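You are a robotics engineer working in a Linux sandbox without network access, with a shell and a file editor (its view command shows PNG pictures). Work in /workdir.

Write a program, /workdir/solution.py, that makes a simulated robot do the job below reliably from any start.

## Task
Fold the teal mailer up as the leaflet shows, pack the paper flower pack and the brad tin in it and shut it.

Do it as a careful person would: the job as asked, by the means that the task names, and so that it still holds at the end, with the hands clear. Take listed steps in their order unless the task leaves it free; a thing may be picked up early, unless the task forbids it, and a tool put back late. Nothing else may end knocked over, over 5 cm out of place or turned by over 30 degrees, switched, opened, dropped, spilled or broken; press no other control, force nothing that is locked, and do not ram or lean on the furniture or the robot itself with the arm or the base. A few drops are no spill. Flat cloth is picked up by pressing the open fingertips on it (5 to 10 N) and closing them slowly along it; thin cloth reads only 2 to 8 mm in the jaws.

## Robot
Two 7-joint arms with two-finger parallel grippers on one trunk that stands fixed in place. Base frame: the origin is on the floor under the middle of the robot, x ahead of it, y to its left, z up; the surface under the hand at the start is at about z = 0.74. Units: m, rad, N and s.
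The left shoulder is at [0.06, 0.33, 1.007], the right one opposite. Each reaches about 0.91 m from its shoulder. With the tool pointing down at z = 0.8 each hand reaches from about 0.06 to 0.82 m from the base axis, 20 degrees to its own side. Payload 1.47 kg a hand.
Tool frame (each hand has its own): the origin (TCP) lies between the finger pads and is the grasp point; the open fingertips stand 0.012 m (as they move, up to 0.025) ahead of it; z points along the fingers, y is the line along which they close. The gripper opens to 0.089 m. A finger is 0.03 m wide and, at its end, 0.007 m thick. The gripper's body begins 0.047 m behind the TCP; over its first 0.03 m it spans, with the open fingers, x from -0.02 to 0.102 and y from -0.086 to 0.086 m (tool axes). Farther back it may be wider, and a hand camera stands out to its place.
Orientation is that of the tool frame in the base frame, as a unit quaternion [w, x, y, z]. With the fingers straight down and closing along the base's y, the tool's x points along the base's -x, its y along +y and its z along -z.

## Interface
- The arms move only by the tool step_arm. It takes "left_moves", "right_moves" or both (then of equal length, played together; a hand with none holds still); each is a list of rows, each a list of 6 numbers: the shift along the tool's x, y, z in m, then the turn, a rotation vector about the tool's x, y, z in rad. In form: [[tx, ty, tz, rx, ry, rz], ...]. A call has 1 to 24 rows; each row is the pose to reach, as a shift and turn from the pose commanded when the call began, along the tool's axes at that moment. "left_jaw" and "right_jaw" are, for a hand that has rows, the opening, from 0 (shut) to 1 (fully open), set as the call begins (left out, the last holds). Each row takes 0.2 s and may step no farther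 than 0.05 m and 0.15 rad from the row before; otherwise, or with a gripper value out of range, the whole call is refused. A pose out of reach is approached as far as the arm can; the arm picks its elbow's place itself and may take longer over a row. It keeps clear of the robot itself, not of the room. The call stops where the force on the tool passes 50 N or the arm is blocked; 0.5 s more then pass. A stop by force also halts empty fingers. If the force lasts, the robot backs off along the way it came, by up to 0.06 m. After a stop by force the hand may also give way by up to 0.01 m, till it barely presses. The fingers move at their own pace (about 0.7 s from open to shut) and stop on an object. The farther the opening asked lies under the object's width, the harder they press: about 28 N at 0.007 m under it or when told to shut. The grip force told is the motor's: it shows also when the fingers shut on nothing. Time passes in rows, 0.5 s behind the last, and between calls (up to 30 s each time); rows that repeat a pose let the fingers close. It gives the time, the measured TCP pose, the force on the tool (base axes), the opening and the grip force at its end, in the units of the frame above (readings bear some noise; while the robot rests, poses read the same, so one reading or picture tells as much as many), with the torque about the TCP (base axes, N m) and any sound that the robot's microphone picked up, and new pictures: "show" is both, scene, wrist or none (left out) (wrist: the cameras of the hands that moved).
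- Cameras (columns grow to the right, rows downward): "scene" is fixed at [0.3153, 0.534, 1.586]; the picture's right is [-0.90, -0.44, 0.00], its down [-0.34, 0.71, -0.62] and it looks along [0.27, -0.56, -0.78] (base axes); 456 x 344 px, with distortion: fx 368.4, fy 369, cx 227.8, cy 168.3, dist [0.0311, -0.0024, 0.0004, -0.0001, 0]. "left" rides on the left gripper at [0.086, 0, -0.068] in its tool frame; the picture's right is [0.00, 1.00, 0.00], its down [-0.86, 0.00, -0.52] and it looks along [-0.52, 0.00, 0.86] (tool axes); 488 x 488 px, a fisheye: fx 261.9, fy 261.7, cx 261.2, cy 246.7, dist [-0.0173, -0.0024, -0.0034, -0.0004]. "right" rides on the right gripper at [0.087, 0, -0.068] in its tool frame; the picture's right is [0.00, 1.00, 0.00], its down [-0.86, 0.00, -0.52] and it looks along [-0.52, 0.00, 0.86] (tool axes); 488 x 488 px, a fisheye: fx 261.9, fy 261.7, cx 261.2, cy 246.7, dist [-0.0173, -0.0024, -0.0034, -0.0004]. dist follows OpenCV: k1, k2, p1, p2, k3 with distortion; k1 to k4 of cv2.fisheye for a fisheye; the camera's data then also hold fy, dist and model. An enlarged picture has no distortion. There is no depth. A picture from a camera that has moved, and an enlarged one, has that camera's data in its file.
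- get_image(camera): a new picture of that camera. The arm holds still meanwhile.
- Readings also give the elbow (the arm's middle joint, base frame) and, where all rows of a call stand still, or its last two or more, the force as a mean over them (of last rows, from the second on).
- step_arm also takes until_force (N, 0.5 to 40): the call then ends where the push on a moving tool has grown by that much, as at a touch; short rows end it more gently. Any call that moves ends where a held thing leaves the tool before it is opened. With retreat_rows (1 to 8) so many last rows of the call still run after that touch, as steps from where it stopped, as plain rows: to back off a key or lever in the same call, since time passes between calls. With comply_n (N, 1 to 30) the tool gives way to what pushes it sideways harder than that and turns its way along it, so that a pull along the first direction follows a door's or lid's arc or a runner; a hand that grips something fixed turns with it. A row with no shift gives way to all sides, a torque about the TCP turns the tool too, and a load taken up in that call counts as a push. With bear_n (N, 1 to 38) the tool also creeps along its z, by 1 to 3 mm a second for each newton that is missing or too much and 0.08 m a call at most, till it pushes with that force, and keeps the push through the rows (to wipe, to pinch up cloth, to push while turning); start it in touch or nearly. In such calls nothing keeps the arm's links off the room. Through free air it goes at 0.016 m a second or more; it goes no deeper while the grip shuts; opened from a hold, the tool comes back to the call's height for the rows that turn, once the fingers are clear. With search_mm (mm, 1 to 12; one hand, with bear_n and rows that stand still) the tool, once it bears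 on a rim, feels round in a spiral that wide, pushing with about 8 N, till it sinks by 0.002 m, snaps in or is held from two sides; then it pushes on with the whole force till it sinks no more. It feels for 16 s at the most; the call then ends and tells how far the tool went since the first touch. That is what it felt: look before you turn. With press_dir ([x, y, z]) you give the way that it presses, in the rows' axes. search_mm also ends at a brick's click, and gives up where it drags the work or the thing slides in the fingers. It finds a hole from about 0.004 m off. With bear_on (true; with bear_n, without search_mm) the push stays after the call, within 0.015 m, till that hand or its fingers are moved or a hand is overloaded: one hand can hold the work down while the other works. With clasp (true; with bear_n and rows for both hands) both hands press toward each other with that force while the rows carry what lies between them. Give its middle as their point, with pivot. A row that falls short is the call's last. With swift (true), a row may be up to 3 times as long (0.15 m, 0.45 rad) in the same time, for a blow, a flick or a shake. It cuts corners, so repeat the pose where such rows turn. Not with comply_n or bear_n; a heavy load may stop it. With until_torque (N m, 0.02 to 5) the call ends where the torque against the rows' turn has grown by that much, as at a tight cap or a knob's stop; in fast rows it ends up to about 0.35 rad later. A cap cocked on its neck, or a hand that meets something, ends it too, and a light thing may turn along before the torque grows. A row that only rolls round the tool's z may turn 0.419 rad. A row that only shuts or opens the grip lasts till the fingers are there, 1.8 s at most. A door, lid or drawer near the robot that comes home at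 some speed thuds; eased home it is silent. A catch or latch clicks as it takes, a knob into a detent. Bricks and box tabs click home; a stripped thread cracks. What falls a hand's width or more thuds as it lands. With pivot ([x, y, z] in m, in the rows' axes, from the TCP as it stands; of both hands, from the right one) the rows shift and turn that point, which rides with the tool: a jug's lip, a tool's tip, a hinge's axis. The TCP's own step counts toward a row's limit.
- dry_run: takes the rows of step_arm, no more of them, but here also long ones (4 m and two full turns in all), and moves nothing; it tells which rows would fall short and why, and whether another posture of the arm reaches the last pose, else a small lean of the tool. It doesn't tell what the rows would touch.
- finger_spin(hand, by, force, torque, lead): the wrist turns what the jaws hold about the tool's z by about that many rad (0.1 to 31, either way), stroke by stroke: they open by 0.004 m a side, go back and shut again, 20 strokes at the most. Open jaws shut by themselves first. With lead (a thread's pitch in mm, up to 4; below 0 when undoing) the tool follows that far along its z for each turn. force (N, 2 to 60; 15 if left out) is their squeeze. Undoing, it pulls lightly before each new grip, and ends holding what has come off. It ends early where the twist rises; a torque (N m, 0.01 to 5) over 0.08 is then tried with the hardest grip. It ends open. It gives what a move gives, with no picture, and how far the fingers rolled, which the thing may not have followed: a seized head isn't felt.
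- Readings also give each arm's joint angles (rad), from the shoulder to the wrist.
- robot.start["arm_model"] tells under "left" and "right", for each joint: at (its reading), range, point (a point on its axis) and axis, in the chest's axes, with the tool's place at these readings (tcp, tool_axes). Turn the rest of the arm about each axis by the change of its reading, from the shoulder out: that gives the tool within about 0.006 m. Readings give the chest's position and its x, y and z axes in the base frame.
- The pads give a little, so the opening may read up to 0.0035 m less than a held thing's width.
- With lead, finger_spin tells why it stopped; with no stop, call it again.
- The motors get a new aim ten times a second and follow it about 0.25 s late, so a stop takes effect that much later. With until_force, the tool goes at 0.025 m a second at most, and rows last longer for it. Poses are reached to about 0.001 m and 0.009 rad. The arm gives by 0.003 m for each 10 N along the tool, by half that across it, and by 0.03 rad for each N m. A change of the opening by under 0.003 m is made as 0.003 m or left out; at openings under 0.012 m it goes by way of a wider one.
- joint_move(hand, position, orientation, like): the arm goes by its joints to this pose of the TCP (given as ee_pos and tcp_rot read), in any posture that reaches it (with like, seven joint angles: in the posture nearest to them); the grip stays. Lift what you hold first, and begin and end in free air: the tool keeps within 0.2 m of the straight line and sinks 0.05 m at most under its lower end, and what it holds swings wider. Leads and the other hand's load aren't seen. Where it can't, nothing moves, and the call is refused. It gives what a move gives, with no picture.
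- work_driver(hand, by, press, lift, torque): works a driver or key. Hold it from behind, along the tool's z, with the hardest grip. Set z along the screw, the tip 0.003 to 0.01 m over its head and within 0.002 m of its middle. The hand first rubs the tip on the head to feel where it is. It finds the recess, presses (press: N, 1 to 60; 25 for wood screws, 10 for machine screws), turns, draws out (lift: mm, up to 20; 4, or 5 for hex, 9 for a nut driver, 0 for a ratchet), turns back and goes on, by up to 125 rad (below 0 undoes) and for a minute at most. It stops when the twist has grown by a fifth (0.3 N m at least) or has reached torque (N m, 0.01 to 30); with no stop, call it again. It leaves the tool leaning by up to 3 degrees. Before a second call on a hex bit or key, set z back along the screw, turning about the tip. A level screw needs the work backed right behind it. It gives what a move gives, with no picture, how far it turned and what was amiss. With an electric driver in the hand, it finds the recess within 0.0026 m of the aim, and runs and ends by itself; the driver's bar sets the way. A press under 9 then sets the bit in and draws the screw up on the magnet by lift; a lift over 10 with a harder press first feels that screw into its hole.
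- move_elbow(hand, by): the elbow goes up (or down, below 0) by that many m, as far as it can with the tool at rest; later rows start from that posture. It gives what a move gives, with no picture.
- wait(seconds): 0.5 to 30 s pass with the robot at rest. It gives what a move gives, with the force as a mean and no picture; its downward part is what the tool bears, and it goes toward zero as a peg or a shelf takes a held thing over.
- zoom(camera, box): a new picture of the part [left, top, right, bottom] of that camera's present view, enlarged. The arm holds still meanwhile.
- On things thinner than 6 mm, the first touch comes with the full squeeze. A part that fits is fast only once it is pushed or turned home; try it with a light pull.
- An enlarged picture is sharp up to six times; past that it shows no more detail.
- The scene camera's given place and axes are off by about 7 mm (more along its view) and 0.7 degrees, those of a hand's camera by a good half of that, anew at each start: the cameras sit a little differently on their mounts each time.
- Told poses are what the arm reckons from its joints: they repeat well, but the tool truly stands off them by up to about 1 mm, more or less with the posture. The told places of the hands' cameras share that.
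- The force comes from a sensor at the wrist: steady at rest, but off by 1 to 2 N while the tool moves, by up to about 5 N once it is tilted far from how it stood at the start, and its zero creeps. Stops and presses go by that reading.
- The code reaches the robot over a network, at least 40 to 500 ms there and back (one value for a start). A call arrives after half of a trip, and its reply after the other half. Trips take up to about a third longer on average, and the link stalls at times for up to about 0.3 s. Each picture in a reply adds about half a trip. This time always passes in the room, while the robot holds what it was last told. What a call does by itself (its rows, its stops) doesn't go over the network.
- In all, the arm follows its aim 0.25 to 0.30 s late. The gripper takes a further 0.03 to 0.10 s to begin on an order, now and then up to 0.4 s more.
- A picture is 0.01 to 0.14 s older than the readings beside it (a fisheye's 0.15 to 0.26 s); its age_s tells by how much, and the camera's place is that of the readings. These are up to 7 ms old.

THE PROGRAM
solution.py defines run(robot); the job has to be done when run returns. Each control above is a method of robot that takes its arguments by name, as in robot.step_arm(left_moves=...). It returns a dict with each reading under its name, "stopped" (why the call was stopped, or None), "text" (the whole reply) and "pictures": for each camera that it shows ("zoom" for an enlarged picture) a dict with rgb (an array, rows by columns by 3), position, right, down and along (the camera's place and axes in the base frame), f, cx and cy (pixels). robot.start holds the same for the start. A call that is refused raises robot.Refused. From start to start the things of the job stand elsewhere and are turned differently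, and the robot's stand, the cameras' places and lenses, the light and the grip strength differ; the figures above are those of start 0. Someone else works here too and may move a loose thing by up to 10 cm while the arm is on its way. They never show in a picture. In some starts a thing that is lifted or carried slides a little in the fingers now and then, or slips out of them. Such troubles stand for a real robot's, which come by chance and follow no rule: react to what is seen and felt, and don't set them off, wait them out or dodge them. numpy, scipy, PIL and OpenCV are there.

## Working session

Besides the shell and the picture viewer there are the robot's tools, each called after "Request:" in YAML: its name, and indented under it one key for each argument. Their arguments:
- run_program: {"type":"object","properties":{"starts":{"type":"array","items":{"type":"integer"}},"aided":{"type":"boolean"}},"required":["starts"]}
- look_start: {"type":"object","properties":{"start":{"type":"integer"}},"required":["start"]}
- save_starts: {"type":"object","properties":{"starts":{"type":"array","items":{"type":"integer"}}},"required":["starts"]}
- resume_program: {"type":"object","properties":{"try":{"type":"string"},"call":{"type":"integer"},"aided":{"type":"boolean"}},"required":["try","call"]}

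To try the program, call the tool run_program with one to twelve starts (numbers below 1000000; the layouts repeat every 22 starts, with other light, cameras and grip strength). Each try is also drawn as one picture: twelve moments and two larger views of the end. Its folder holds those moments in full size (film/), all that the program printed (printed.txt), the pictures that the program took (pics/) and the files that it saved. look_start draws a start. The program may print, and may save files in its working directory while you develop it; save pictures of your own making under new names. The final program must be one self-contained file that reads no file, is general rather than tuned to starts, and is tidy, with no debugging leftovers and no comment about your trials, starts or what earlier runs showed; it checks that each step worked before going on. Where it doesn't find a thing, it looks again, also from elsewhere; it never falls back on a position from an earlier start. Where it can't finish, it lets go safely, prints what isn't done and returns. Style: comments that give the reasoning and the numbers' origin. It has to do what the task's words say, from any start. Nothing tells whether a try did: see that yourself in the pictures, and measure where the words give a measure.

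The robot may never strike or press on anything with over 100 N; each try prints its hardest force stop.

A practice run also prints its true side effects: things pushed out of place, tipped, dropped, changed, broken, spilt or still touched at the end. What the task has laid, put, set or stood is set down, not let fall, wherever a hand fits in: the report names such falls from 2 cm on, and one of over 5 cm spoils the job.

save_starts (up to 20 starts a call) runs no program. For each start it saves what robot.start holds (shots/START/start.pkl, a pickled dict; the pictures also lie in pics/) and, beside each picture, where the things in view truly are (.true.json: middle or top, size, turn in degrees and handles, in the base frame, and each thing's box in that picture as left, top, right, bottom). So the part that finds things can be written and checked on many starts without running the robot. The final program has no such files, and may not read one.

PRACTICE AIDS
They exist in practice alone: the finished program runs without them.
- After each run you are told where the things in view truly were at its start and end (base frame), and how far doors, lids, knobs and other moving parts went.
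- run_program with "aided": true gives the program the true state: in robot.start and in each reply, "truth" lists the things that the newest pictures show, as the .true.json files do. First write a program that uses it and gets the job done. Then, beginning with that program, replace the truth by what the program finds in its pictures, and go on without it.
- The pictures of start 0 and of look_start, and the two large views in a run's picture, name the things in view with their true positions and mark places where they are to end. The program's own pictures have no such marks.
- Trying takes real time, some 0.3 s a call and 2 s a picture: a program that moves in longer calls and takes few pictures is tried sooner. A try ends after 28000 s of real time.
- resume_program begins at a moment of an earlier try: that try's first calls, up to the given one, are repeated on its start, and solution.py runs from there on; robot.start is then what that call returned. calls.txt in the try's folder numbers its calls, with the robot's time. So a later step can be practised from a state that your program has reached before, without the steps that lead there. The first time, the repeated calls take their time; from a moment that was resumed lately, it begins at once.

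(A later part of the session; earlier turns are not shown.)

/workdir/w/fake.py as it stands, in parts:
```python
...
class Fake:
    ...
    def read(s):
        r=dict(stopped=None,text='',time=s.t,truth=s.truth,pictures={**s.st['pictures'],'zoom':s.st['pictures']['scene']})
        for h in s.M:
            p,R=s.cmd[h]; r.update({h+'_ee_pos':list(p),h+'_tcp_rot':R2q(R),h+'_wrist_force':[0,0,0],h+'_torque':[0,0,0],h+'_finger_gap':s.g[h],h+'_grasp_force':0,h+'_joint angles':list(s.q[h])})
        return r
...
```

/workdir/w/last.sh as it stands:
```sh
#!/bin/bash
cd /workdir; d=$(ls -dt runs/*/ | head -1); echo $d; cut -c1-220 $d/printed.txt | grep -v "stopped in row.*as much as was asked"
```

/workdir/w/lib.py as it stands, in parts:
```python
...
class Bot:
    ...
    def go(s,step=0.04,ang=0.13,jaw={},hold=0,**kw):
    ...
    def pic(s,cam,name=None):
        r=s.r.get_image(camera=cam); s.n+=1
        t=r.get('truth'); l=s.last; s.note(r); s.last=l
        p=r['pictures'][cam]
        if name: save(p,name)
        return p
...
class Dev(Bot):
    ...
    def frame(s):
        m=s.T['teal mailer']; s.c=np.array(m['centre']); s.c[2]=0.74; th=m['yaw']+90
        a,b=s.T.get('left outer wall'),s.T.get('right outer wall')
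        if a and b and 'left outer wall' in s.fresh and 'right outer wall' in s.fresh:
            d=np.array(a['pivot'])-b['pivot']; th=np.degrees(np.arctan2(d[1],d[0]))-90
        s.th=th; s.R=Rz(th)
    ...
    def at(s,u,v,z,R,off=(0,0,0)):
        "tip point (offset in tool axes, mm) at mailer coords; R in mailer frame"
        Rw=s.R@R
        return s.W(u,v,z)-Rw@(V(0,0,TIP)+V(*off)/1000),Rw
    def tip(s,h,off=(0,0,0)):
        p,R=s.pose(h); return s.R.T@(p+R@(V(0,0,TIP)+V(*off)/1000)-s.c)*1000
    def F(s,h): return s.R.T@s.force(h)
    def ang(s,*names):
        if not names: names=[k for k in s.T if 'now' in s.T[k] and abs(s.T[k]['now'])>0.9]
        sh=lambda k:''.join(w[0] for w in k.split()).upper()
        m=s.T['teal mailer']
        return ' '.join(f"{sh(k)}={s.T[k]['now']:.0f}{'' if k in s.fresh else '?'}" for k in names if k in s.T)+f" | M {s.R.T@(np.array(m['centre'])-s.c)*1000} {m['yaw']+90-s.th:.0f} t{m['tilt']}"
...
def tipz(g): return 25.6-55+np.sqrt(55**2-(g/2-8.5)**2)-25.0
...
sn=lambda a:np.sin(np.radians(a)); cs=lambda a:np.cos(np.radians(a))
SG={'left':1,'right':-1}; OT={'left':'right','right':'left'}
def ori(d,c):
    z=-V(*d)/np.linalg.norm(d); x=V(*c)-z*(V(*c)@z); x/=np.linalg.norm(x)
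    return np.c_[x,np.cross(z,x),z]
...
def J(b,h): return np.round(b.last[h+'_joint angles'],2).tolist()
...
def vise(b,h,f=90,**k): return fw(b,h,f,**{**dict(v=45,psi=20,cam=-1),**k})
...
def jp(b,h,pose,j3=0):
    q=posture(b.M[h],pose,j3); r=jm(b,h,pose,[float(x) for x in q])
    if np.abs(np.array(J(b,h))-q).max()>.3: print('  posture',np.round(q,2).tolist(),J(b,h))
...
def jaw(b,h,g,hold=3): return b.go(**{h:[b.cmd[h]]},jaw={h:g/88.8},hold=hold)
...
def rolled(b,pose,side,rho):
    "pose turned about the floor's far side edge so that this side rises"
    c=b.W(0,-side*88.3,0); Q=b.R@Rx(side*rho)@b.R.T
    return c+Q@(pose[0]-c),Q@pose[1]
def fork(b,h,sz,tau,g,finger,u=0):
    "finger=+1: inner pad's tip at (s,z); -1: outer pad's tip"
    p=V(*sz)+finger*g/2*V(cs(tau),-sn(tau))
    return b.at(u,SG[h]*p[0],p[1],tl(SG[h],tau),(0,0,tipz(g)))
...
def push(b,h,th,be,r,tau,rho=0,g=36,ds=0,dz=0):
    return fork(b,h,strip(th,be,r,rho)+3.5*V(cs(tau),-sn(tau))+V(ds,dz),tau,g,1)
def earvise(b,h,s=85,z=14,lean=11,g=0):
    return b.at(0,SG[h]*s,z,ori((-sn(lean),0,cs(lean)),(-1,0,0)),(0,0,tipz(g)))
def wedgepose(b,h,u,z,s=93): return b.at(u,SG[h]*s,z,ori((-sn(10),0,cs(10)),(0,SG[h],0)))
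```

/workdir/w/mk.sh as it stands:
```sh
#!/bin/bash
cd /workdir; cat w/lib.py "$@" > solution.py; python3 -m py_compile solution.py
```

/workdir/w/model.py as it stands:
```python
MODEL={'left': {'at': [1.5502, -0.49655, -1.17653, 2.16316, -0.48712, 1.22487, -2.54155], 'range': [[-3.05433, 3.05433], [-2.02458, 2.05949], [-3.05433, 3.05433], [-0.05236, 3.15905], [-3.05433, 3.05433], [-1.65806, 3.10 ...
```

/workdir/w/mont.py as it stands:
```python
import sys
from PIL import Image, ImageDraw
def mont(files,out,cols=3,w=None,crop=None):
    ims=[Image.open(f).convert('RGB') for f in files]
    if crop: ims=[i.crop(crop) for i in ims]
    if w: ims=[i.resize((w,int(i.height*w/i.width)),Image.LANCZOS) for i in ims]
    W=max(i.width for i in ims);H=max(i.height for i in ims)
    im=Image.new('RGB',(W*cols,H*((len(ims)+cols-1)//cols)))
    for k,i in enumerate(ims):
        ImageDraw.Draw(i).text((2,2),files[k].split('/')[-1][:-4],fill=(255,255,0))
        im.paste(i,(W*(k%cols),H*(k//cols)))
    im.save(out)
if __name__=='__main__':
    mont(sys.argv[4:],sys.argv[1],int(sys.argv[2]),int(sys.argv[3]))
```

View /workdir/start0/pics/000_scene.png

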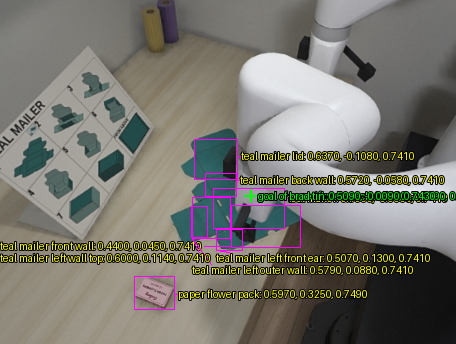

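```bash
cd /workdir; sh w/last.sh | head -40; ls runs/021_start13 runs/021_start13/pics | head -40; cat w/fake.py w/k2.py w/ortho.py; nproc; free -g
```

```text
runs/021_start13/
[0.495, 0.003, 0.74] 0.0
[4] over: L[-53.7  46.3  36.6] F[0.2 0.2 0.8] R[ 26.8 -93.1  69.1] F[ 0.3  0.  -0.1] RBE=76 RFE=83 BW=69 FW=89 L=0 | M [0. 0. 2.] 0 t1
[5] w: L[-53.6  46.1  36.6] F[0.1 0.3 0.8] R[ 27.2 -92.6  60.8] F[0.5 0.2 0. ] RBE=76 RFE=83 BW=69 FW=89 L=0 | M [0. 0. 2.] 0 t1
[6] w: L[-53.7  46.1  36.6] F[0.3 0.  0.9] R[ 21.9 -93.   59. ] F[0.4 0.  0.2] RBE=76 RFE=83 BW=69 FW=89 L=0 | M [0. 0. 2.] 0 t1
[7] w: L[-53.7  46.1  36.5] F[0.3 0.4 0.8] R[ 15.1 -93.   55.2] F[ 0.  -0.1  1.3] RBE=76 RFE=83 BW=76 FW=89 L=0 | M [0. 0. 2.] 0 t1
[8] w: L[-53.7  46.1  36.5] F[0.2 0.1 0.8] R[  8.  -93.5  50. ] F[0.5 0.1 0.4] RBE=75 RFE=83 BW=83 FW=89 L=0 | M [0. 0. 2.] 0 t1
[9] w: L[-53.6  46.1  36.6] F[0.2 0.3 1. ] R[  3.  -93.4  46.4] F[0.9 0.4 0. ] RBE=76 RFE=83 BW=77 FW=89 L=0? | M [0. 0. 2.] 0 t1
[10] w: L[-54.1  46.2  35.8] F[-0.4  0.4 -0.2] R[  0.8 -92.7  45.4] F[1.9 0.  1.2] RBE=76 RFE=83 BW=77 FW=90 L=0? | M [-1.  0.  2.] 0 t0
[11] w: L[-53.9  46.3  35.9] F[-0.8  0.4 -0.2] R[  0.5 -92.8  44.9] F[2.3 0.  2.7] RBE=76 RFE=83 BW=77 FW=90 L=0? | M [-1.  0.  2.] 0 t0
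[12] p: L[-53.7  46.3  35.9] F[ 0.   0.4 -0.1] R[  1.  -92.3  44.1] F[ 1.4 -0.6  5.2] RBE=76 RFE=83 BW=77 FW=90 L=0? | M [-1.  0.  2.] 0 t0
   off right 4.7 ["right joints allow a turn about the tool's z of: [1.745, -5.934]"]
[13] p: L[-53.8  46.2  35.9] F[ 0.6  0.  -0.1] R[  1.4 -91.9  43.4] F[0.5 0.  8.1] RBE=76 RFE=83 BW=77 FW=91 L=0? | M [-1.  0.  2.] 0 t0
   off right 6.4 ["right joints allow a turn about the tool's z of: [1.745, -5.934]"]
[14] p: L[-53.9  46.3  35.9] F[ 0.9 -0.1 -0.1] R[  2.  -91.8  43. ] F[ 0.6 -0.3 10.4] RBE=76 RFE=84 BW=77 FW=91 L=0? | M [-1.  0.  2.] 0 t0
   off right 8.1 ["right joints allow a turn about the tool's z of: [1.745, -5.934]"]
[15] p: L[-53.9  46.3  35.9] F[ 1.1 -0.2 -0.1] R[  2.6 -91.4  42.6] F[ 0.6 -0.4 12.6] RBE=76 RFE=84 BW=77 FW=92 L=0? | M [-2.  1.  2.] 0 t0
[17] let go: L[-54.   46.   36.3] F[ 0.1  0.  -0.2] R[  2.2 -91.7  41.4] F[ 1.4  0.  10.4] RBE=76 RFE=84 BW=76 FW=93 L=0? | M [-3.  0.  2.] 0 t0
[19] away: L[-53.1  72.9 111.4] F[ 0.1 -0.1 -0.1] R[  2.4 -91.8  41.3] F[ 1.8  0.1 10.1] RBE=76 RFE=84 BW=76 FW=93 L=0 | M [-3.  0.  2.] 0 t0
[21] above: L[  0.2  93.9 109.8] F[ 0.   0.1 -0.2] R[  2.5 -91.8  41.2] F[1.9 0.  9.9] RBE=76 RFE=84 BW=76 FW=93 L=0 | M [-3.  0.  2.] 0 t0
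[24] pinched: L[ 0.  85.  14.3] F[ 1.3  2.  -0.1] R[  2.3 -92.1  40.7] F[ 1.8 -0.2  9.6] LFE=89 FW=93 LBE=89 BW=75 RFE=84 RBE=75 | M [-4.  0.  2.] 0 t0
0.0032 [1.23, 0.41, -0.65, 2.3, 0.36, 0.38, -2.84]
[26] free: L[ 0.  84.4 14.2] F[ 0.2  0.  -0.2] R[ -10.  -150.5  110.1] F[ 0.4 -0.2 -0.1] LFE=90 FW=92 LBE=90 BW=75 RFE=83 RBE=75 | M [-4. -1.  2.] 0 t0
runs/021_start13:
a.pkl
a.png
b.pkl
b.png
c.pkl
c.png
calls.txt
d.pkl
d.png
film
film.png
pics
printed.txt
solution.py

runs/021_start13/pics:
128_zoom.json
128_zoom.png
129_right.json
129_right.png
132_right.json
132_right.png
145_right.json
145_right.png
151_left.json
151_left.png
155_left.json
155_left.png
157_right.json
157_right.png
"kinematic stand-in: python w/fake.py [x y th] runs solution.py, warns on joint limits / reach / row sizes"
import sys,io,contextlib; sys.path.insert(0,'/workdir/w')
from lib import *
class Fake:
    class Refused(Exception): pass
    def __init__(s,x=.446,y=-.016,th=6,n=13):
        s.st=pickle.load(open(f'/workdir/shots/{n}/start.pkl','rb')); s.M=s.st['arm_model']; s.t=0; s.n=0
        s.q={h:np.array(s.M[h]['at']) for h in s.M}; s.cmd={h:fk(s.M[h],s.q[h])[:2] for h in s.M}; s.g={h:.0888 for h in s.M}
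        s.truth=[dict(name='teal mailer',centre=[x,y,.742],yaw=th-90,tilt=0)]
        s.start={**s.st,**s.read()}; s.log=[]
    def read(s):
        r=dict(stopped=None,text='',time=s.t,truth=s.truth,pictures={**s.st['pictures'],'zoom':s.st['pictures']['scene']})
        for h in s.M:
            p,R=s.cmd[h]; r.update({h+'_ee_pos':list(p),h+'_tcp_rot':R2q(R),h+'_wrist_force':[0,0,0],h+'_torque':[0,0,0],h+'_finger_gap':s.g[h],h+'_grasp_force':0,h+'_joint angles':list(s.q[h])})
        return r
    def warn(s,m):
        import inspect
        ln=[f.lineno for f in inspect.stack() if f.filename.endswith('solution.py')][::-1]
        s.log.append(f'call {s.n} line {ln[:3]}: {m}')
    def step_arm(s,**k):
        s.n+=1
        for h in s.M:
            rows=k.get(h+'_moves')
            if rows is None: continue
            assert 1<=len(rows)<=24
            if h+'_jaw' in k: assert 0<=k[h+'_jaw']<=1; s.g[h]=k[h+'_jaw']*.0888
            p0,R0=s.cmd[h]; rg=np.array(s.M[h]['range']); bad=None
            for r in rows:
                p,R=p0+R0@V(*r[:3]),R0@rv(r[3:]); pp,Rp=s.cmd[h]; w=Rot.from_matrix(Rp.T@R).as_rotvec()
                assert np.linalg.norm(p-pp)<=.05 and (np.linalg.norm(w)<=.15 or np.linalg.norm(w[:2])<1e-3),'row too long'
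                for f in (.5,1):
                    q,e=ik(s.M[h],pp+(p-pp)*f,Rp@rv(w*f),s.q[h],it=30); dq=np.abs(q-s.q[h]).max(); s.q[h]=q
                    m=min((q-rg[:,0]).min(),(rg[:,1]-q).min())
                    if e>1e-3 or m<.08 or dq>.35: bad=f'{h} e{e:.3f} dq{dq:.2f} q{np.round(q,2).tolist()}'
                s.cmd[h]=p,R
            if bad: s.warn(bad)
            n=len(rows)
        s.t+=n*.2+.8; return s.read()
    def joint_move(s,hand,position,orientation,like=None):
        s.n+=1; p,R=V(*position),q2R(orientation); q,e=ik(s.M[hand],p,R,like or s.q[hand]); rg=np.array(s.M[hand]['range'])
        if e>1e-3 or min((q-rg[:,0]).min(),(rg[:,1]-q).min())<.05: s.warn(f'joint_move {hand} e{e:.3f} {np.round(q,2).tolist()}')
        s.q[hand]=q; s.cmd[hand]=p,R; s.t+=4; return s.read()
    def get_image(s,**k): s.n+=1; s.t+=.5; return s.read()
    zoom=wait=dry_run=get_image
if __name__=='__main__':
    import os,importlib.util
    f=Fake(*map(float,sys.argv[1:])); os.makedirs('/tmp/fk',exist_ok=True); os.chdir('/tmp/fk')
    sp=importlib.util.spec_from_file_location('solution','/workdir/solution.py'); m=importlib.util.module_from_spec(sp); sp.loader.exec_module(m)
    with contextlib.redirect_stdout(io.StringIO()): m.run(f)
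    print('\n'.join(f.log)); print('fake ok: calls',f.n,'time',round(f.t))
import sys; sys.path.insert(0,'/workdir/w')
from lib import *
M=pickle.load(open('/workdir/shots/0/start.pkl','rb'))['arm_model']
np.set_printoptions(precision=2)
class F:
    def __init__(s,x,y=0,th=0): s.c=V(x,y,.74); s.R=Rz(th)
    W=Dev.W; at=Dev.at
def follow(h,q,way,step=.015,ang=.06):
    out=[]; p,R=fk(M[h],q)[:2]
    for p1,R1 in way:
        w=Rot.from_matrix(R.T@R1).as_rotvec(); n=int(max(1,np.linalg.norm(p1-p)/step,np.linalg.norm(w)/ang))
        for k in range(1,n+1): q,e=ik(M[h],p+(p1-p)*k/n,R@rv(w*k/n),q,it=30); out.append(np.r_[q,e])
        p,R=p1,R1
    return np.array(out)
def check(name,h,way,j3=0):
    q=posture(M[h],way[0],j3); Q=follow(h,q,way)
    el=np.array([fk(M[h],x[:7])[2][3] for x in Q[::3]])
    print(f'{name:14s}',' '.join(f'{a:5.2f}:{b:5.2f}' for a,b in zip(Q.min(0)[:7],Q.max(0)[:7])),f'e{Q[:,7].max():.3f} dq{np.abs(np.diff(Q[:,:7],axis=0)).max():.2f} elbow',el.min(0))
def family(h,pose,n=40,seed=0):
    rng=np.random.default_rng(seed); rg=np.array(M[h]['range']); out=[]
    for k in range(n*4):
        q,e=ik(M[h],*pose,rng.uniform(rg[:,0]*.6,rg[:,1]*.8),it=60); q=(q+np.pi)%(2*np.pi)-np.pi
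        if e<1e-3 and (q>rg[:,0]).all() and (q<rg[:,1]).all() and fk(M[h],q)[2][3][2]>.95 and all(np.abs(q-o).max()>.25 for o in out): out.append(q)
        if len(out)>=n: break
    return out
def score(h,Q):
    rg=np.array(M[h]['range']); q=Q[:,:7]
    return min((q-rg[:,0]).min(),(rg[:,1]-q).min()+.1,.4)-30*Q[:,7].max()-2*max(0,np.abs(np.diff(q,axis=0)).max()-.15)
def search(name,h,way,n=24,top=2):
    res=[]
    for q in family(h,way[0],n):
        Q=follow(h,q,way,.03,.1); res.append((score(h,Q),q,Q))
    res.sort(key=lambda r:-r[0])
    for s,q,Q in res[:top]:
        el=np.array([fk(M[h],x[:7])[2][3] for x in Q[::3]])
        print(f'{name:12s} {s:5.2f}',q,' '.join(f'{a:5.2f}:{b:5.2f}' for a,b in zip(Q.min(0)[:7],Q.max(0)[:7])),f'e{Q[:,7].max():.3f} dq{np.abs(np.diff(Q[:,:7],axis=0)).max():.2f} elb',el.min(0))
import sys; sys.path.insert(0,'w')
from lib import *
d='runs/004_start13/'
c=V(.536,-.007,.74);R=Rz(6.3)
S=3
us,vs=np.meshgrid(np.arange(300,-130,-1/S),np.arange(240,-240,-1/S),indexing='ij')
X=c+np.stack([us,vs,us*0+3],-1)@R.T/1000
out=None
for n in ['top']+[f'z{i}' for i in range(10)]:
    p=pickle.load(open(d+n+'.pkl','rb')); m=project(p,X).astype(np.float32)
    im=cv2.remap(p['rgb'],m[...,0],m[...,1],cv2.INTER_LINEAR)
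    ok=(m>2).all(-1)&(m[...,0]<p['rgb'].shape[1]-3)&(m[...,1]<p['rgb'].shape[0]-3)
    if out is None: out=im
    out[ok]=im[ok]
for u in range(-120,300,20): cv2.putText(out,str(u),(0,int((300-u)*S)+4),0,.4,(255,0,0)); out[int((300-u)*S),::6]=(255,0,0)
for v in range(-220,240,20): cv2.putText(out,str(v),(int((240-v)*S)-10,12),0,.4,(255,0,0)); out[::6,int((240-v)*S)]=(255,0,0)
Image.fromarray(out).save('w/b.png')
2
               total        used        free      shared  buff/cache   available
Mem:               3           0           3           0           0           3
Swap:              0           0           0
```

```bash
cd /workdir; python3 w/mont.py w/a.png 2 1000 runs/019_start13/righte2.png runs/019_start13/z.png runs/021_start13/a.png runs/021_start13/d.png; ls runs/003_start7 runs/004_start13
```

```text
runs/003_start7:
calls.txt
film
film.png
pics
printed.txt
solution.py
z0.png
z1.png
z10.png
z2.png
z3.png
z4.png
z5.png
z6.png
z7.png
z8.png
z9.png

runs/004_start13:
calls.txt
film
film.png
g0.pkl
g0.png
g1.pkl
g1.png
g2.pkl
g2.png
pics
printed.txt
s.pkl
s.png
solution.py
top.pkl
top.png
z0.pkl
z0.png
z1.pkl
z1.png
z2.pkl
z2.png
z3.pkl
z3.png
z4.pkl
z4.png
z5.pkl
z5.png
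z6.pkl
z6.png
z7.pkl
z7.png
z8.pkl
z8.png
z9.pkl
z9.png
```

View /workdir/w/a.png

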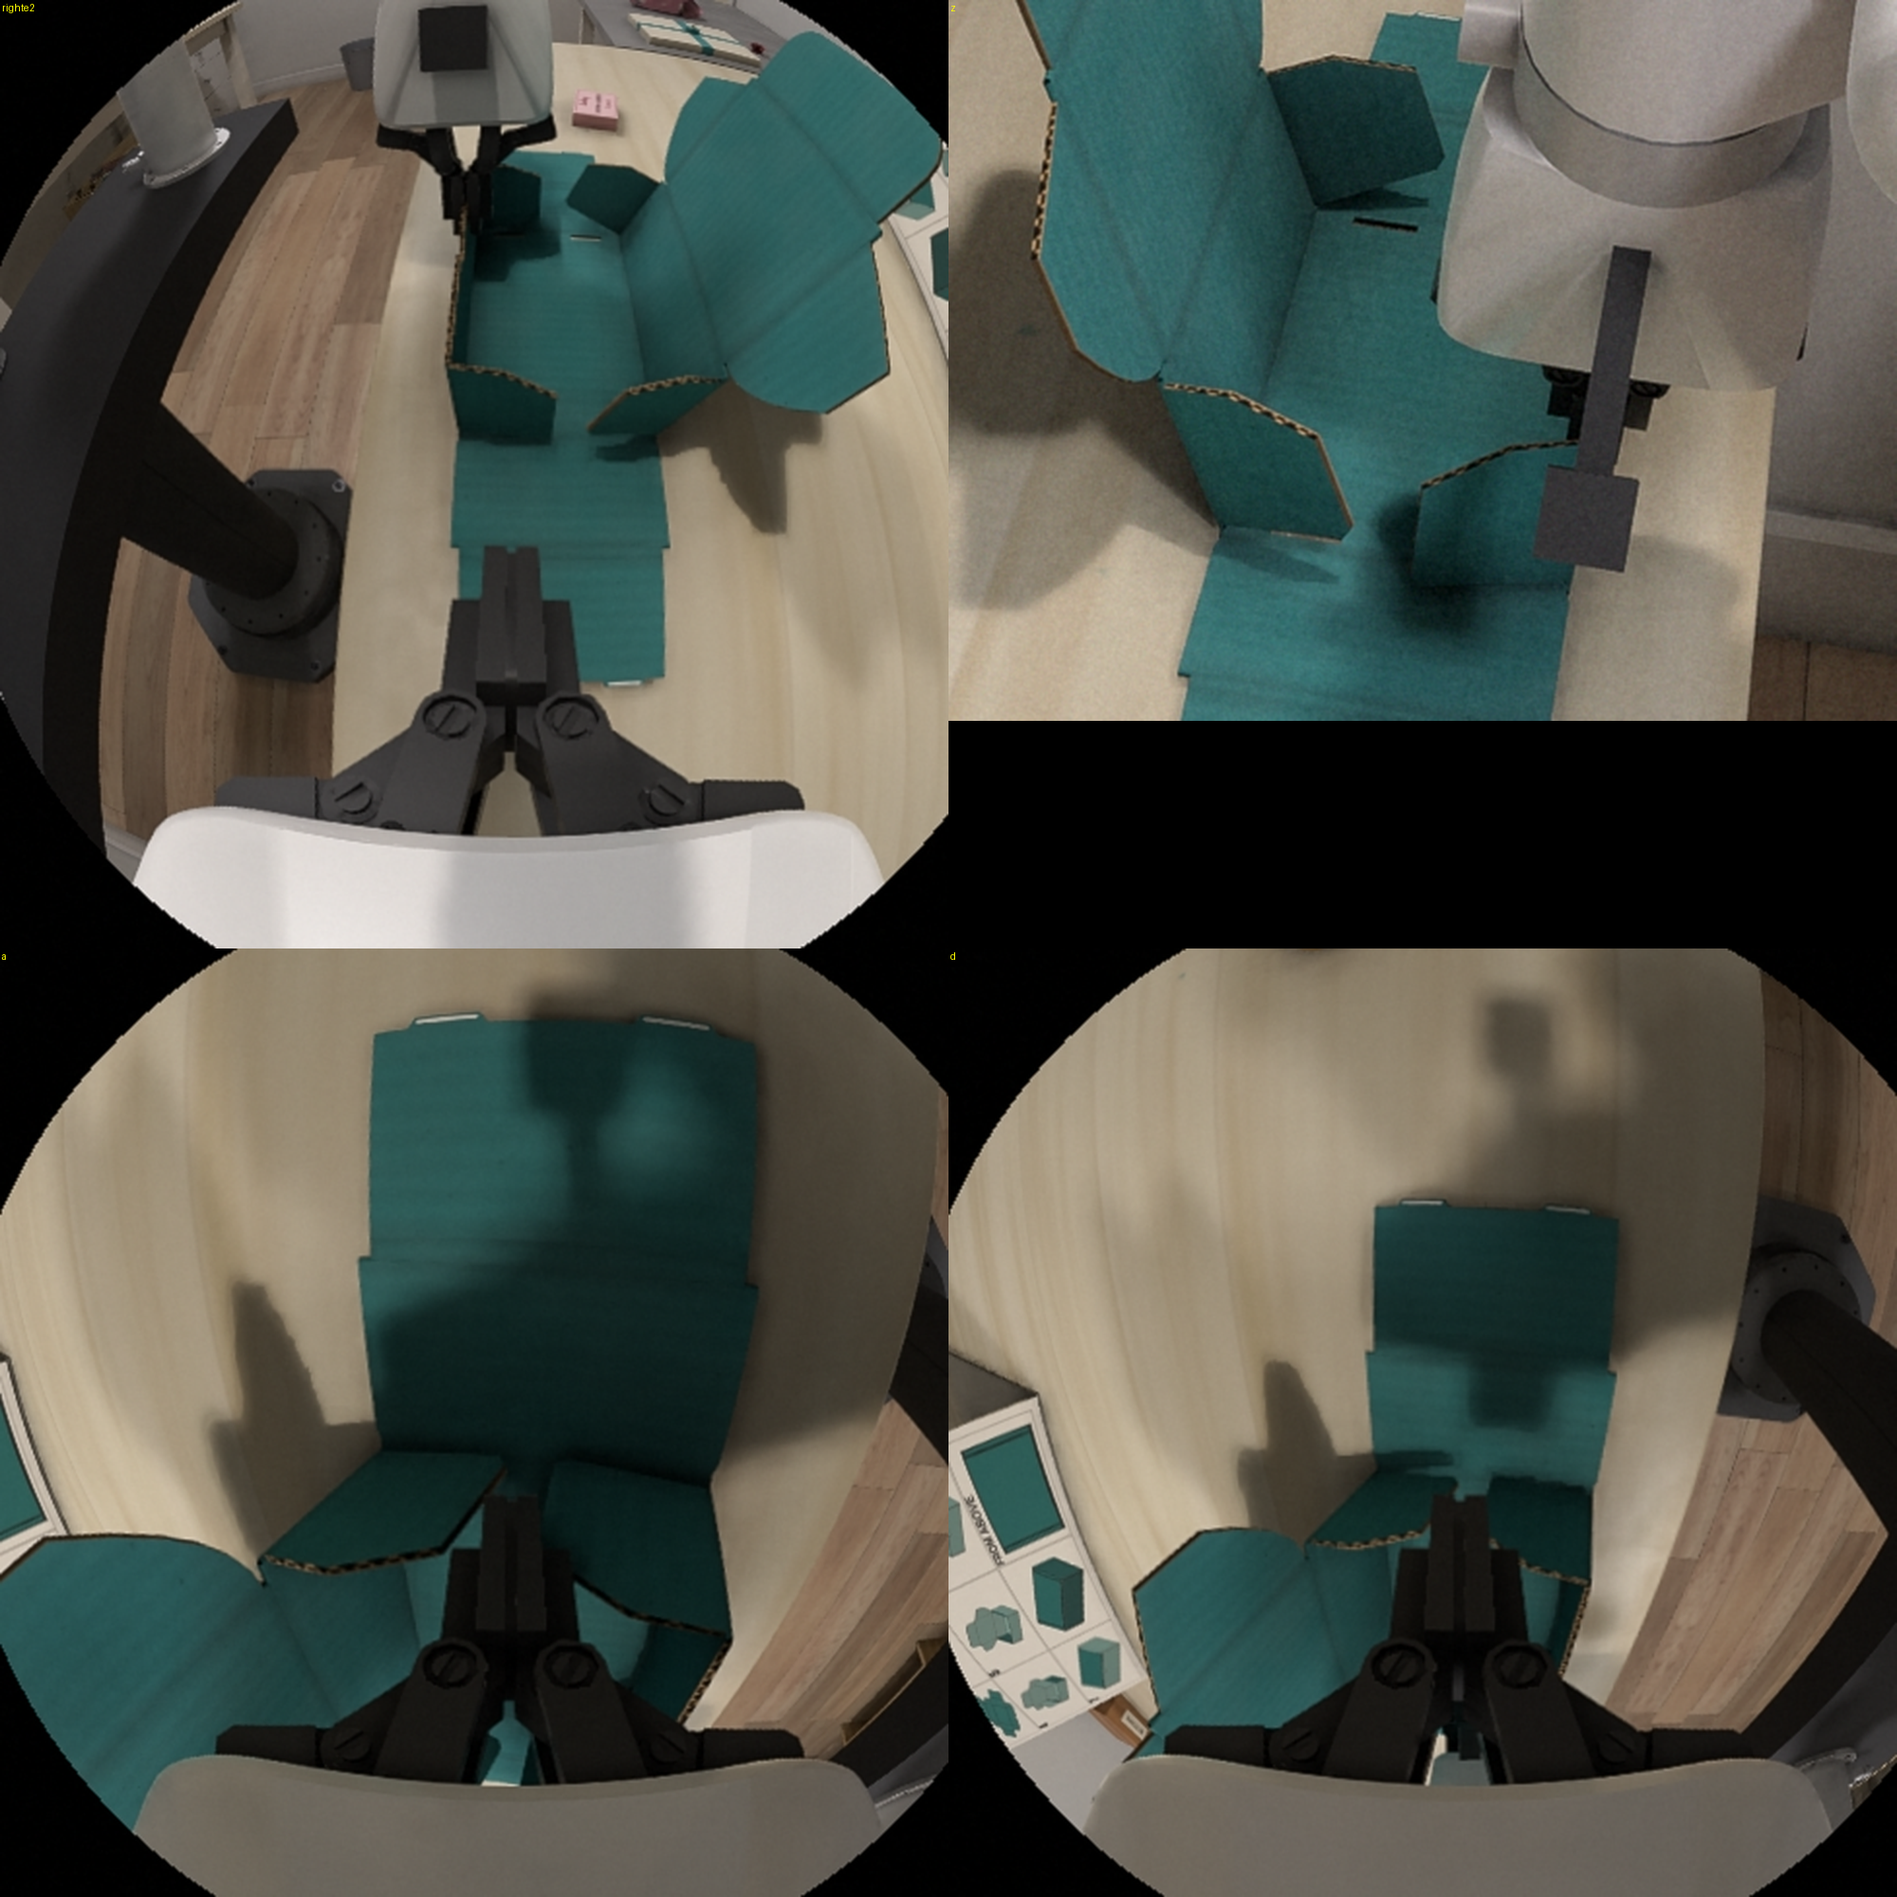

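```bash
cd /workdir
python3 - <<'E'
import re
s=open('/workdir/w/lib.py').read()
s=s.replace("def fork(b,h,sz,tau,g,finger,u=0):","def fork(b,h,sz,tau,g,finger,u=-16):")
s+='''
def drag(b,h,de,R,g=15,s=91):
    "rear tip's outer corner on the back ear's chamfer, wall leaning de"
    Q=ori((-sn(10),0,cs(10)),(0,SG[h],0)); k=np.sign(Q[0,1])
    return b.at(53.5-R*cs(54+de),SG[h]*s,1.4+R*sn(54+de),Q,(0,k*(g/2+6.5),tipz(g)))
def snd(b): return [l for l in b.last['text'].split('\\n') if any(w in l.lower() for w in ('click','heard','sound','thud'))]
'''
open('/workdir/w/lib.py','w').write(s)
E
cat > w/e9.py <<'E'
def side(b,h,j3=-1.2):
    o=OT[h]; s=SG[h]; G=36
    N=[h+' outer wall',h+' wall top',h+' inner wall',h+' back ear',h+' front ear','back wall','front wall']
    def rep(m,sh=None):
        t=b.tip(h); print(f'[{b.n}] {m}',t[1:],'F',b.F(h),'V',b.F(o),b.ang(*N),snd(b))
    v0=b.cmd[o]
    jaw(b,h,G,0); jp(b,h,push(b,h,15,0,45,62,15,ds=50,dz=70),j3)
    b.go(**{o:[rolled(b,v0,s,r) for r in (5,10,15)],h:[push(b,h,15,0,45,62,15,ds=45,dz=-8)]},step=.02); b.pic(h,h+'s0'); rep('rolled')
    b.go(**{h:[push(b,h,15,0,45,62,15,dz=-10)]},step=.015); rep('under')
    K=np.linspace(0,1,11)
    b.go(**{o:[rolled(b,v0,s,15*(1-k)) for k in K],h:[push(b,h,15+35*k,0,45,62,15*(1-k),dz=-10*(1-k)) for k in K]}); rep('50')
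    b.go(**{h:[push(b,h,50+40*k,0,45,62-17*k) for k in K]}); b.pic(h,h+'s1'); rep('90')
    b.go(**{h:[push(b,h,90,45*k,45-9*k,45-7*k) for k in K]}); rep('b45')
    b.go(**{h:[push(b,h,90,45+45*k,36-9*k,38-8*k) for k in K]}); b.pic(h,h+'s2'); rep('b90')
    for z,tau in ((44,24),(34,14),(24,4)):
        b.go(**{h:[fork(b,h,(90.2,z),tau,G,-1)]},step=.003); rep(f'z{z}')
    b.pic(h,h+'s3')
    for g in (28,20,14,9,0):
        b.go(**{h:[fork(b,h,(90,22),0,max(g,9),-1)]},step=.003); s1=snd(b); jaw(b,h,g); rep(f"g{g} {b.last[h+'_finger_gap']} {s1}")
    b.pic(h,h+'s4'); print(J(b,h))
def run(robot):
    b=Dev(robot); b.M=MODEL; b.pic('right'); b.frame(); print(b.c.tolist(),b.th)
    h,o='right','left'
    N=[h+' back ear',h+' front ear','back wall','front wall','lid']
    jaw(b,h,15,0)
    jp(b,h,wedgepose(b,h,0,110,150)); b.go(right=[wedgepose(b,h,10,85),drag(b,h,21,72)]); b.pic(h); b.rep('over',*N)
    for de,R in ((21,60),(15,59),(8,59),(2,59),(-1,58),(-2,54)):
        b.go(right=[drag(b,h,de,R)],step=.003); b.rep(f'w{de}',*N)
    b.pic(h,'a')
    jaw(b,o,20); b.rep('let go',*N); b.go(left=[vise(b,o,back=80)]); jaw(b,o,40,0); b.rep('away',*N)
    jp(b,o,earvise(b,o,94,110),-1.3); b.pic(o,'b'); b.rep('above',*N)
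    b.go(left=[earvise(b,o,94,50),earvise(b,o,94,14),earvise(b,o)],step=.01); jaw(b,o,0); b.pic(o,'c'); b.rep('pinched'); print(b.last['left_finger_gap'],J(b,o))
    b.go(right=[drag(b,h,0,80),wedgepose(b,h,-10,110,150)],step=.02); b.pic(h,'d'); b.rep('free')
    if b.T['back wall']['now']<86: return
    side(b,h)
E
sh w/mk.sh w/model.py w/e9.py
```

```text
(no output)
```

Request:
resume_program:
  try: "019_start13"
  call: 96
  aided: true

```text
start 13: the program ran to its end; ended at 282 s after 48 calls; force stops 0; side effects: mailer right front ear is still touched; mailer left front ear is still touched; mailer left back ear is still touched; mailer right inner is still touched; picture: runs/022_start13/film.png
truly, at the start (base frame, m): teal mailer middle [0.536, -0.007, 0.741], turned -84.0 degrees; paper flower pack middle [0.558, 0.322, 0.749], turned 82.0 degrees; teal mailer inside top [0.54, -0.007, 0.743], turned -84.0 degrees; brad tin middle [0.56, -0.358, 0.749], turned 81.0 degrees; teal mailer left inner wall middle [0.516, 0.178, 0.741], turned to 0.0 degrees (shut 90.0, open 0.0); teal mailer left wall top middle [0.519, 0.145, 0.741], turned to 0.0 degrees (shut 90.0, open 0.0); teal mailer right inner wall middle [0.556, -0.192, 0.741], turned to 0.0 degrees (shut 90.0, open 0.0); teal mailer right wall top middle [0.552, -0.159, 0.741], turned to 0.0 degrees (shut 90.0, open 0.0); teal mailer left outer wall middle [0.523, 0.111, 0.741], turned to -0.0 degrees (shut 90.0, open 0.0); teal mailer right front ear middle [0.465, -0.124, 0.741], turned to -0.0 degrees (shut 90.0, open 0.0); teal mailer left front ear middle [0.442, 0.092, 0.741], turned to -0.0 degrees (shut 90.0, open 0.0); teal mailer right outer wall middle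 [0.549, -0.125, 0.741], turned to -0.0 degrees (shut 90.0, open 0.0); teal mailer left back ear middle [0.606, 0.11, 0.741], turned to 0.0 degrees (shut 90.0, open 0.0); teal mailer right back ear middle [0.63, -0.106, 0.741], turned to 0.0 degrees (shut 90.0, open 0.0); teal mailer front wall middle [0.453, -0.016, 0.741], turned to 0.0 degrees (shut 90.0, open 0.0); teal mailer left lid wing middle [0.691, 0.11, 0.741], turned to 0.0 degrees (shut 90.0, open 0.0)
truly, at the end (base frame, m): teal mailer middle [0.495, 0.007, 0.742], turned -90.0 degrees; paper flower pack middle [0.558, 0.322, 0.749], turned 82.0 degrees; teal mailer inside top [0.499, 0.007, 0.744], turned -90.0 degrees; brad tin middle [0.56, -0.358, 0.749], turned 81.0 degrees; teal mailer right front ear middle [0.463, -0.08, 0.772], turned to 84.3 degrees (shut 90.0, open 0.0); teal mailer right inner wall middle [0.495, -0.102, 0.79], turned to 7.7 degrees (shut 90.0, open 0.0); teal mailer left front ear middle [0.464, 0.092, 0.773], turned to 90.4 degrees (shut 90.0, open 0.0); teal mailer left back ear middle [0.526, 0.092, 0.773], turned to 90.3 degrees (shut 90.0, open 0.0); teal mailer right outer wall middle [0.495, -0.108, 0.756], turned to 29.8 degrees (shut 90.0, open 0.0); teal mailer left outer wall middle [0.495, 0.126, 0.744], turned to 0.6 degrees (shut 90.0, open 0.0); teal mailer right back ear middle [0.526, -0.08, 0.772], turned to 84.0 degrees (shut 90.0, open 0.0); teal mailer right wall top middle [0.494, -0.131, 0.773], turned to 113.9 degrees (shut 90.0, open 0.0); teal mailer left wall top middle [0.495, 0.16, 0.744], turned to 1.2 degrees (shut 90.0, open 0.0); teal mailer front wall middle [0.44, 0.007, 0.772], turned to 87.3 degrees (shut 90.0, open 0.0); teal mailer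 right lid wing middle [0.554, -0.093, 0.854], turned to -0.4 degrees (shut 90.0, open 0.0); teal mailer left lid wing middle [0.554, 0.106, 0.856], turned to 0.1 degrees (shut 90.0, open 0.0)
truly, parts that move: teal mailer left inner wall turns from 90 (shut) to 0 (open) degrees: 0 at the start, 0 to 1.9 on the way, 1.3 at the end; teal mailer left wall top turns from 90 (shut) to 0 (open) degrees: 0 at the start, 0 to 3.1 on the way, 1.2 at the end; teal mailer right inner wall turns from 90 (shut) to 0 (open) degrees: 0 at the start, 0 to 13.4 on the way, 7.7 at the end; teal mailer right wall top turns from 90 (shut) to 0 (open) degrees: 0 at the start, 0 to 113.9 on the way, 113.9 at the end; teal mailer left outer wall turns from 90 (shut) to 0 (open) degrees: -0 at the start, -0.1 to 9.9 on the way, 0.6 at the end; teal mailer right front ear turns from 90 (shut) to 0 (open) degrees: -0 at the start, -0 to 108.2 on the way, 84.3 at the end; teal mailer left front ear turns from 90 (shut) to 0 (open) degrees: -0 at the start, -0 to 92.2 on the way, 90.4 at the end; teal mailer right outer wall turns from 90 (shut) to 0 (open) degrees: -0 at the start, -0 to 33.8 on the way, 29.8 at the end
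BW=91 RFE=85 ROW=2 RBE=79 L=-3? | M [1. 1. 4.] 0 t2
0.0032 [1.24, 0.42, -0.67, 2.29, 0.35, 0.39, -2.82]
[22] free: L[ 0.1 85.2 15.2] F[ 0.2  0.2 -0.7] R[ -10.  -149.7  109.4] F[ 0.2  0.1 -0.4] LFE=90 FW=90 LBE=90 BW=91 RFE=83 ROW=2? RBE=77 L=-3? | M [0. 0. 9.] 0 t0
[26] rolled [-247.7   43.9] F [ 0.2  0.1 -0.1] V [ 1.1 -0.3  0.7] ROW=1 RWT=0 RIW=0 RBE=77? RFE=83? BW=91 FW=90 | M [-1.  5. 29.] 0 t14 []
[27] under [-202.3   42.6] F [0.3 0.2 0. ] V [0.5 0.  0.1] ROW=1 RWT=0 RIW=0 RBE=77? RFE=83? BW=91 FW=90 | M [-1.  5. 29.] 0 t14 []
[28] 50 [-174.6   65.3] F [-0.1 -1.3 -1.5] V [0.1 1.2 0.4] ROW=16 RWT=46 RIW=13 RBE=77? RFE=83 BW=90 FW=89 | M [ 0. -1.  9.] 0 t1 []
[30] 90 [-108.3   98.7] F [-0.1 -0.1 -2.2] V [ 0.4 -0.1  2.4] ROW=26 RWT=74 RIW=13 RBE=79 RFE=83 BW=90? FW=88 | M [-1. -2. 10.] 0 t2 []
[31] b45 [-81.4  84.2] F [ 0.2 -1.6  0.3] V [ 0.5  1.5 -1.1] ROW=30 RWT=101 RIW=11 RBE=80 RFE=83 BW=90? FW=88 | M [-1.  1.  4.] 0 t1 []
[33] b90 [-77.4  62.5] F [-1.1 -4.8  4.5] V [ 0.8  4.2 -2.1] ROW=30 RWT=113 RIW=10 RBE=87 RFE=87 BW=88 FW=88 | M [0. 3. 3.] 0 t1 []
   off right 4.0 ["right joints allow a turn about the tool's z of: [0.349, -5.934]"]
[34] z44 [-77.   52.8] F [-0.4 -6.1  4.4] V [ 1.1  5.5 -2.2] ROW=32 RWT=113 RIW=9 RBE=102 RFE=102 BW=88 FW=88 | M [0. 5. 3.] 0 t1 []
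   off right 4.1 ["right joints allow a turn about the tool's z of: [0.175, -6.283]"]
[35] z34 [-75.9  40.3] F [ 1.  -5.1  3.8] V [ 0.4  5.5 -2. ] ROW=34 RWT=113 RIW=8 RBE=108 RFE=108 BW=88 FW=88 | M [0. 5. 3.] 0 t1 []
   stopped: stopped in row 5 (right hand): the held thing left the tool; the commanded pose is now the measured one
[36] z24 [-77.2  31.3] F [-0.7 -2.4  4.1] V [ 0.5  2.7 -0.9] ROW=33 RWT=113 RIW=8 RBE=100 RFE=100 BW=88 FW=88 | M [0. 6. 2.] 0 t1 []
[39] g28 0.0331 [] [-77.3  23.1] F [ 0.5 -5.   4.3] V [ 0.3  5.2 -1.1] ROW=34 RWT=113 RIW=8 RBE=97 RFE=97 BW=88 FW=87 | M [0. 8. 2.] 0 t0 []
[41] g20 0.03 [] [-80.6  23.7] F [ 1.2 -2.8  4.8] V [-0.1  3.5 -1.1] ROW=32 RWT=114 RIW=8 RBE=90 RFE=90 BW=88 FW=87 | M [0. 6. 2.] 0 t0 []
[43] g14 0.03 [] [-82.3  23.4] F [ 1.  -1.7  4.6] V [-0.2  2.7 -0.9] ROW=31 RWT=114 RIW=8 RBE=86 RFE=87 BW=88 FW=87 | M [0. 5. 2.] 0 t0 []
[45] g9 0.03 [] [-84.2  23.3] F [ 0.8 -0.7  4.9] V [ 0.   1.7 -1. ] ROW=30 RWT=114 RIW=8 RBE=84 RFE=84 BW=88? FW=87 | M [0. 5. 2.] 0 t0 []
[47] g0 0.03 [] [-84.3  23.3] F [ 0.8 -0.9  4.9] V [ 0.   1.6 -1.2] ROW=30 RWT=114 RIW=8 RBE=84 RFE=84 BW=88? FW=87 | M [0. 4. 2.] 0 t0 []
[1.66, 0.85, -1.23, 2.1, 1.01, 0.99, 3.0]
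```

```bash
cd /workdir; sh w/last.sh | head -22 | cut -c1-190; python3 w/mont.py w/a.png 3 400 runs/022_start13/{a,c,d,rights0,rights1,rights2}.png; grep -n "" runs/022_start13/calls.txt | sed -n '115,128p' | cut -c1-150
```

```text
runs/022_start13/
[0.495, 0.003, 0.74] 0.0
[5] over: L[-53.6  46.2  36.6] F[ 0.  -0.4  0.9] R[ 21.6 -90.6  68.9] F[0.4 0.3 0. ] RBE=76 RFE=83 BW=69 FW=89 L=0 | M [0. 0. 2.] 0 t1
[6] w21: L[-53.7  46.1  36.6] F[0.4 0.2 0.7] R[ 25.3 -90.4  60.1] F[-0.9 -0.3  4.4] RBE=78 RFE=83 BW=68 FW=89 L=0 | M [0. 0. 2.] 0 t1
[7] w15: L[-53.7  46.1  36.5] F[0.6 0.1 0.5] R[ 18.8 -90.9  56.9] F[-1.1 -0.5  4.3] RBE=77 RFE=83 BW=76 FW=89 L=0 | M [0. 0. 2.] 0 t1
[8] w8: L[-53.7  46.1  36.5] F[0.5 0.4 0.5] R[ 13.2 -90.8  53.5] F[-0.8 -0.4  3.4] RBE=77 RFE=83 BW=82 FW=89 L=0 | M [0. 0. 2.] 0 t1
[9] w2: L[-53.7  46.2  36.3] F[0.6 0.3 0. ] R[  7.3 -91.   50.4] F[ 0.2 -0.4  3.5] RBE=77 RFE=83 BW=88 FW=89 L=0 | M [0. 0. 2.] 0 t1
[10] w-1: L[-53.7  46.1  35.7] F[ 1.3 -0.3 -0.1] R[  6.6 -90.9  49. ] F[-0.1 -0.4  5. ] RBE=77 RFE=83 BW=89 FW=89 L=0 | M [0. 0. 2.] 0 t0
   off right 6.2 ["right joints allow a turn about the tool's z of: [1.745, -5.934]"]
[11] w-2: L[-53.6  46.1  35.6] F[ 1.4 -0.5 -0.2] R[  8.  -90.2  48.1] F[-1.5 -0.9  9.1] RBE=78 RFE=84 BW=90 FW=90 L=-1 | M [0. 0. 2.] 0 t0
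[13] let go: L[-53.7  46.2  36.8] F[ 0.2  0.1 -0.2] R[  8.3 -89.8  47.7] F[-1.1  0.   8.7] RBE=78 RFE=84 BW=90 FW=90 L=-2 | M [0. 0. 1.] 0 t0
[15] away: L[-53.4  72.6 111.2] F[ 0.3  0.1 -0.2] R[  8.5 -90.   47.4] F[-0.9 -0.1  8.1] RBE=78 RFE=84 BW=91 FW=90 L=-3 | M [0. 0. 2.] 0 t0
[17] above: L[  0.4  94.4 110.1] F[0.3 0.1 0.1] R[  8.3 -89.9  46.9] F[-0.9  0.2  7.6] RBE=80 RFE=86 BW=91 FW=90 L=-3 | M [0. 0. 5.] 0 t2
[20] pinched: L[ 0.6 85.7 13.2] F[ 0.1  0.6 -0.5] R[  8.5 -90.2  46.8] F[-0.7 -0.5  7.4] LFE=90 FW=90 LBE=90 BW=91 RFE=85 ROW=2 RBE=79 L=-3? | M [1. 1. 4.] 0 t2
0.0032 [1.24, 0.42, -0.67, 2.29, 0.35, 0.39, -2.82]
[22] free: L[ 0.1 85.2 15.2] F[ 0.2  0.2 -0.7] R[ -10.  -149.7  109.4] F[ 0.2  0.1 -0.4] LFE=90 FW=90 LBE=90 BW=91 RFE=83 ROW=2? RBE=77 L=-3? | M [0. 0. 9.] 0 t0
[26] rolled [-247.7   43.9] F [ 0.2  0.1 -0.1] V [ 1.1 -0.3  0.7] ROW=1 RWT=0 RIW=0 RBE=77? RFE=83? BW=91 FW=90 | M [-1.  5. 29.] 0 t14 []
[27] under [-202.3   42.6] F [0.3 0.2 0. ] V [0.5 0.  0.1] ROW=1 RWT=0 RIW=0 RBE=77? RFE=83? BW=91 FW=90 | M [-1.  5. 29.] 0 t14 []
[28] 50 [-174.6   65.3] F [-0.1 -1.3 -1.5] V [0.1 1.2 0.4] ROW=16 RWT=46 RIW=13 RBE=77? RFE=83 BW=90 FW=89 | M [ 0. -1.  9.] 0 t1 []
[30] 90 [-108.3   98.7] F [-0.1 -0.1 -2.2] V [ 0.4 -0.1  2.4] ROW=26 RWT=74 RIW=13 RBE=79 RFE=83 BW=90? FW=88 | M [-1. -2. 10.] 0 t2 []
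[31] b45 [-81.4  84.2] F [ 0.2 -1.6  0.3] V [ 0.5  1.5 -1.1] ROW=30 RWT=101 RIW=11 RBE=80 RFE=83 BW=90? FW=88 | M [-1.  1.  4.] 0 t1 []
[33] b90 [-77.4  62.5] F [-1.1 -4.8  4.5] V [ 0.8  4.2 -2.1] ROW=30 RWT=113 RIW=10 RBE=87 RFE=87 BW=88 FW=88 | M [0. 3. 3.] 0 t1 []
115:115 215.7 s step_arm
116:116 215.9 s get_image
117:117 218.2 s step_arm
118:118 218.3 s get_image
119:119 219.7 s step_arm
120:120 222.2 s joint_move
121:121 224.5 s step_arm
122:122 224.7 s get_image
123:123 226.4 s step_arm
124:124 229.2 s step_arm
125:125 232.2 s step_arm
126:126 232.3 s get_image
127:127 235.6 s step_arm
128:128 238.5 s step_arm
```

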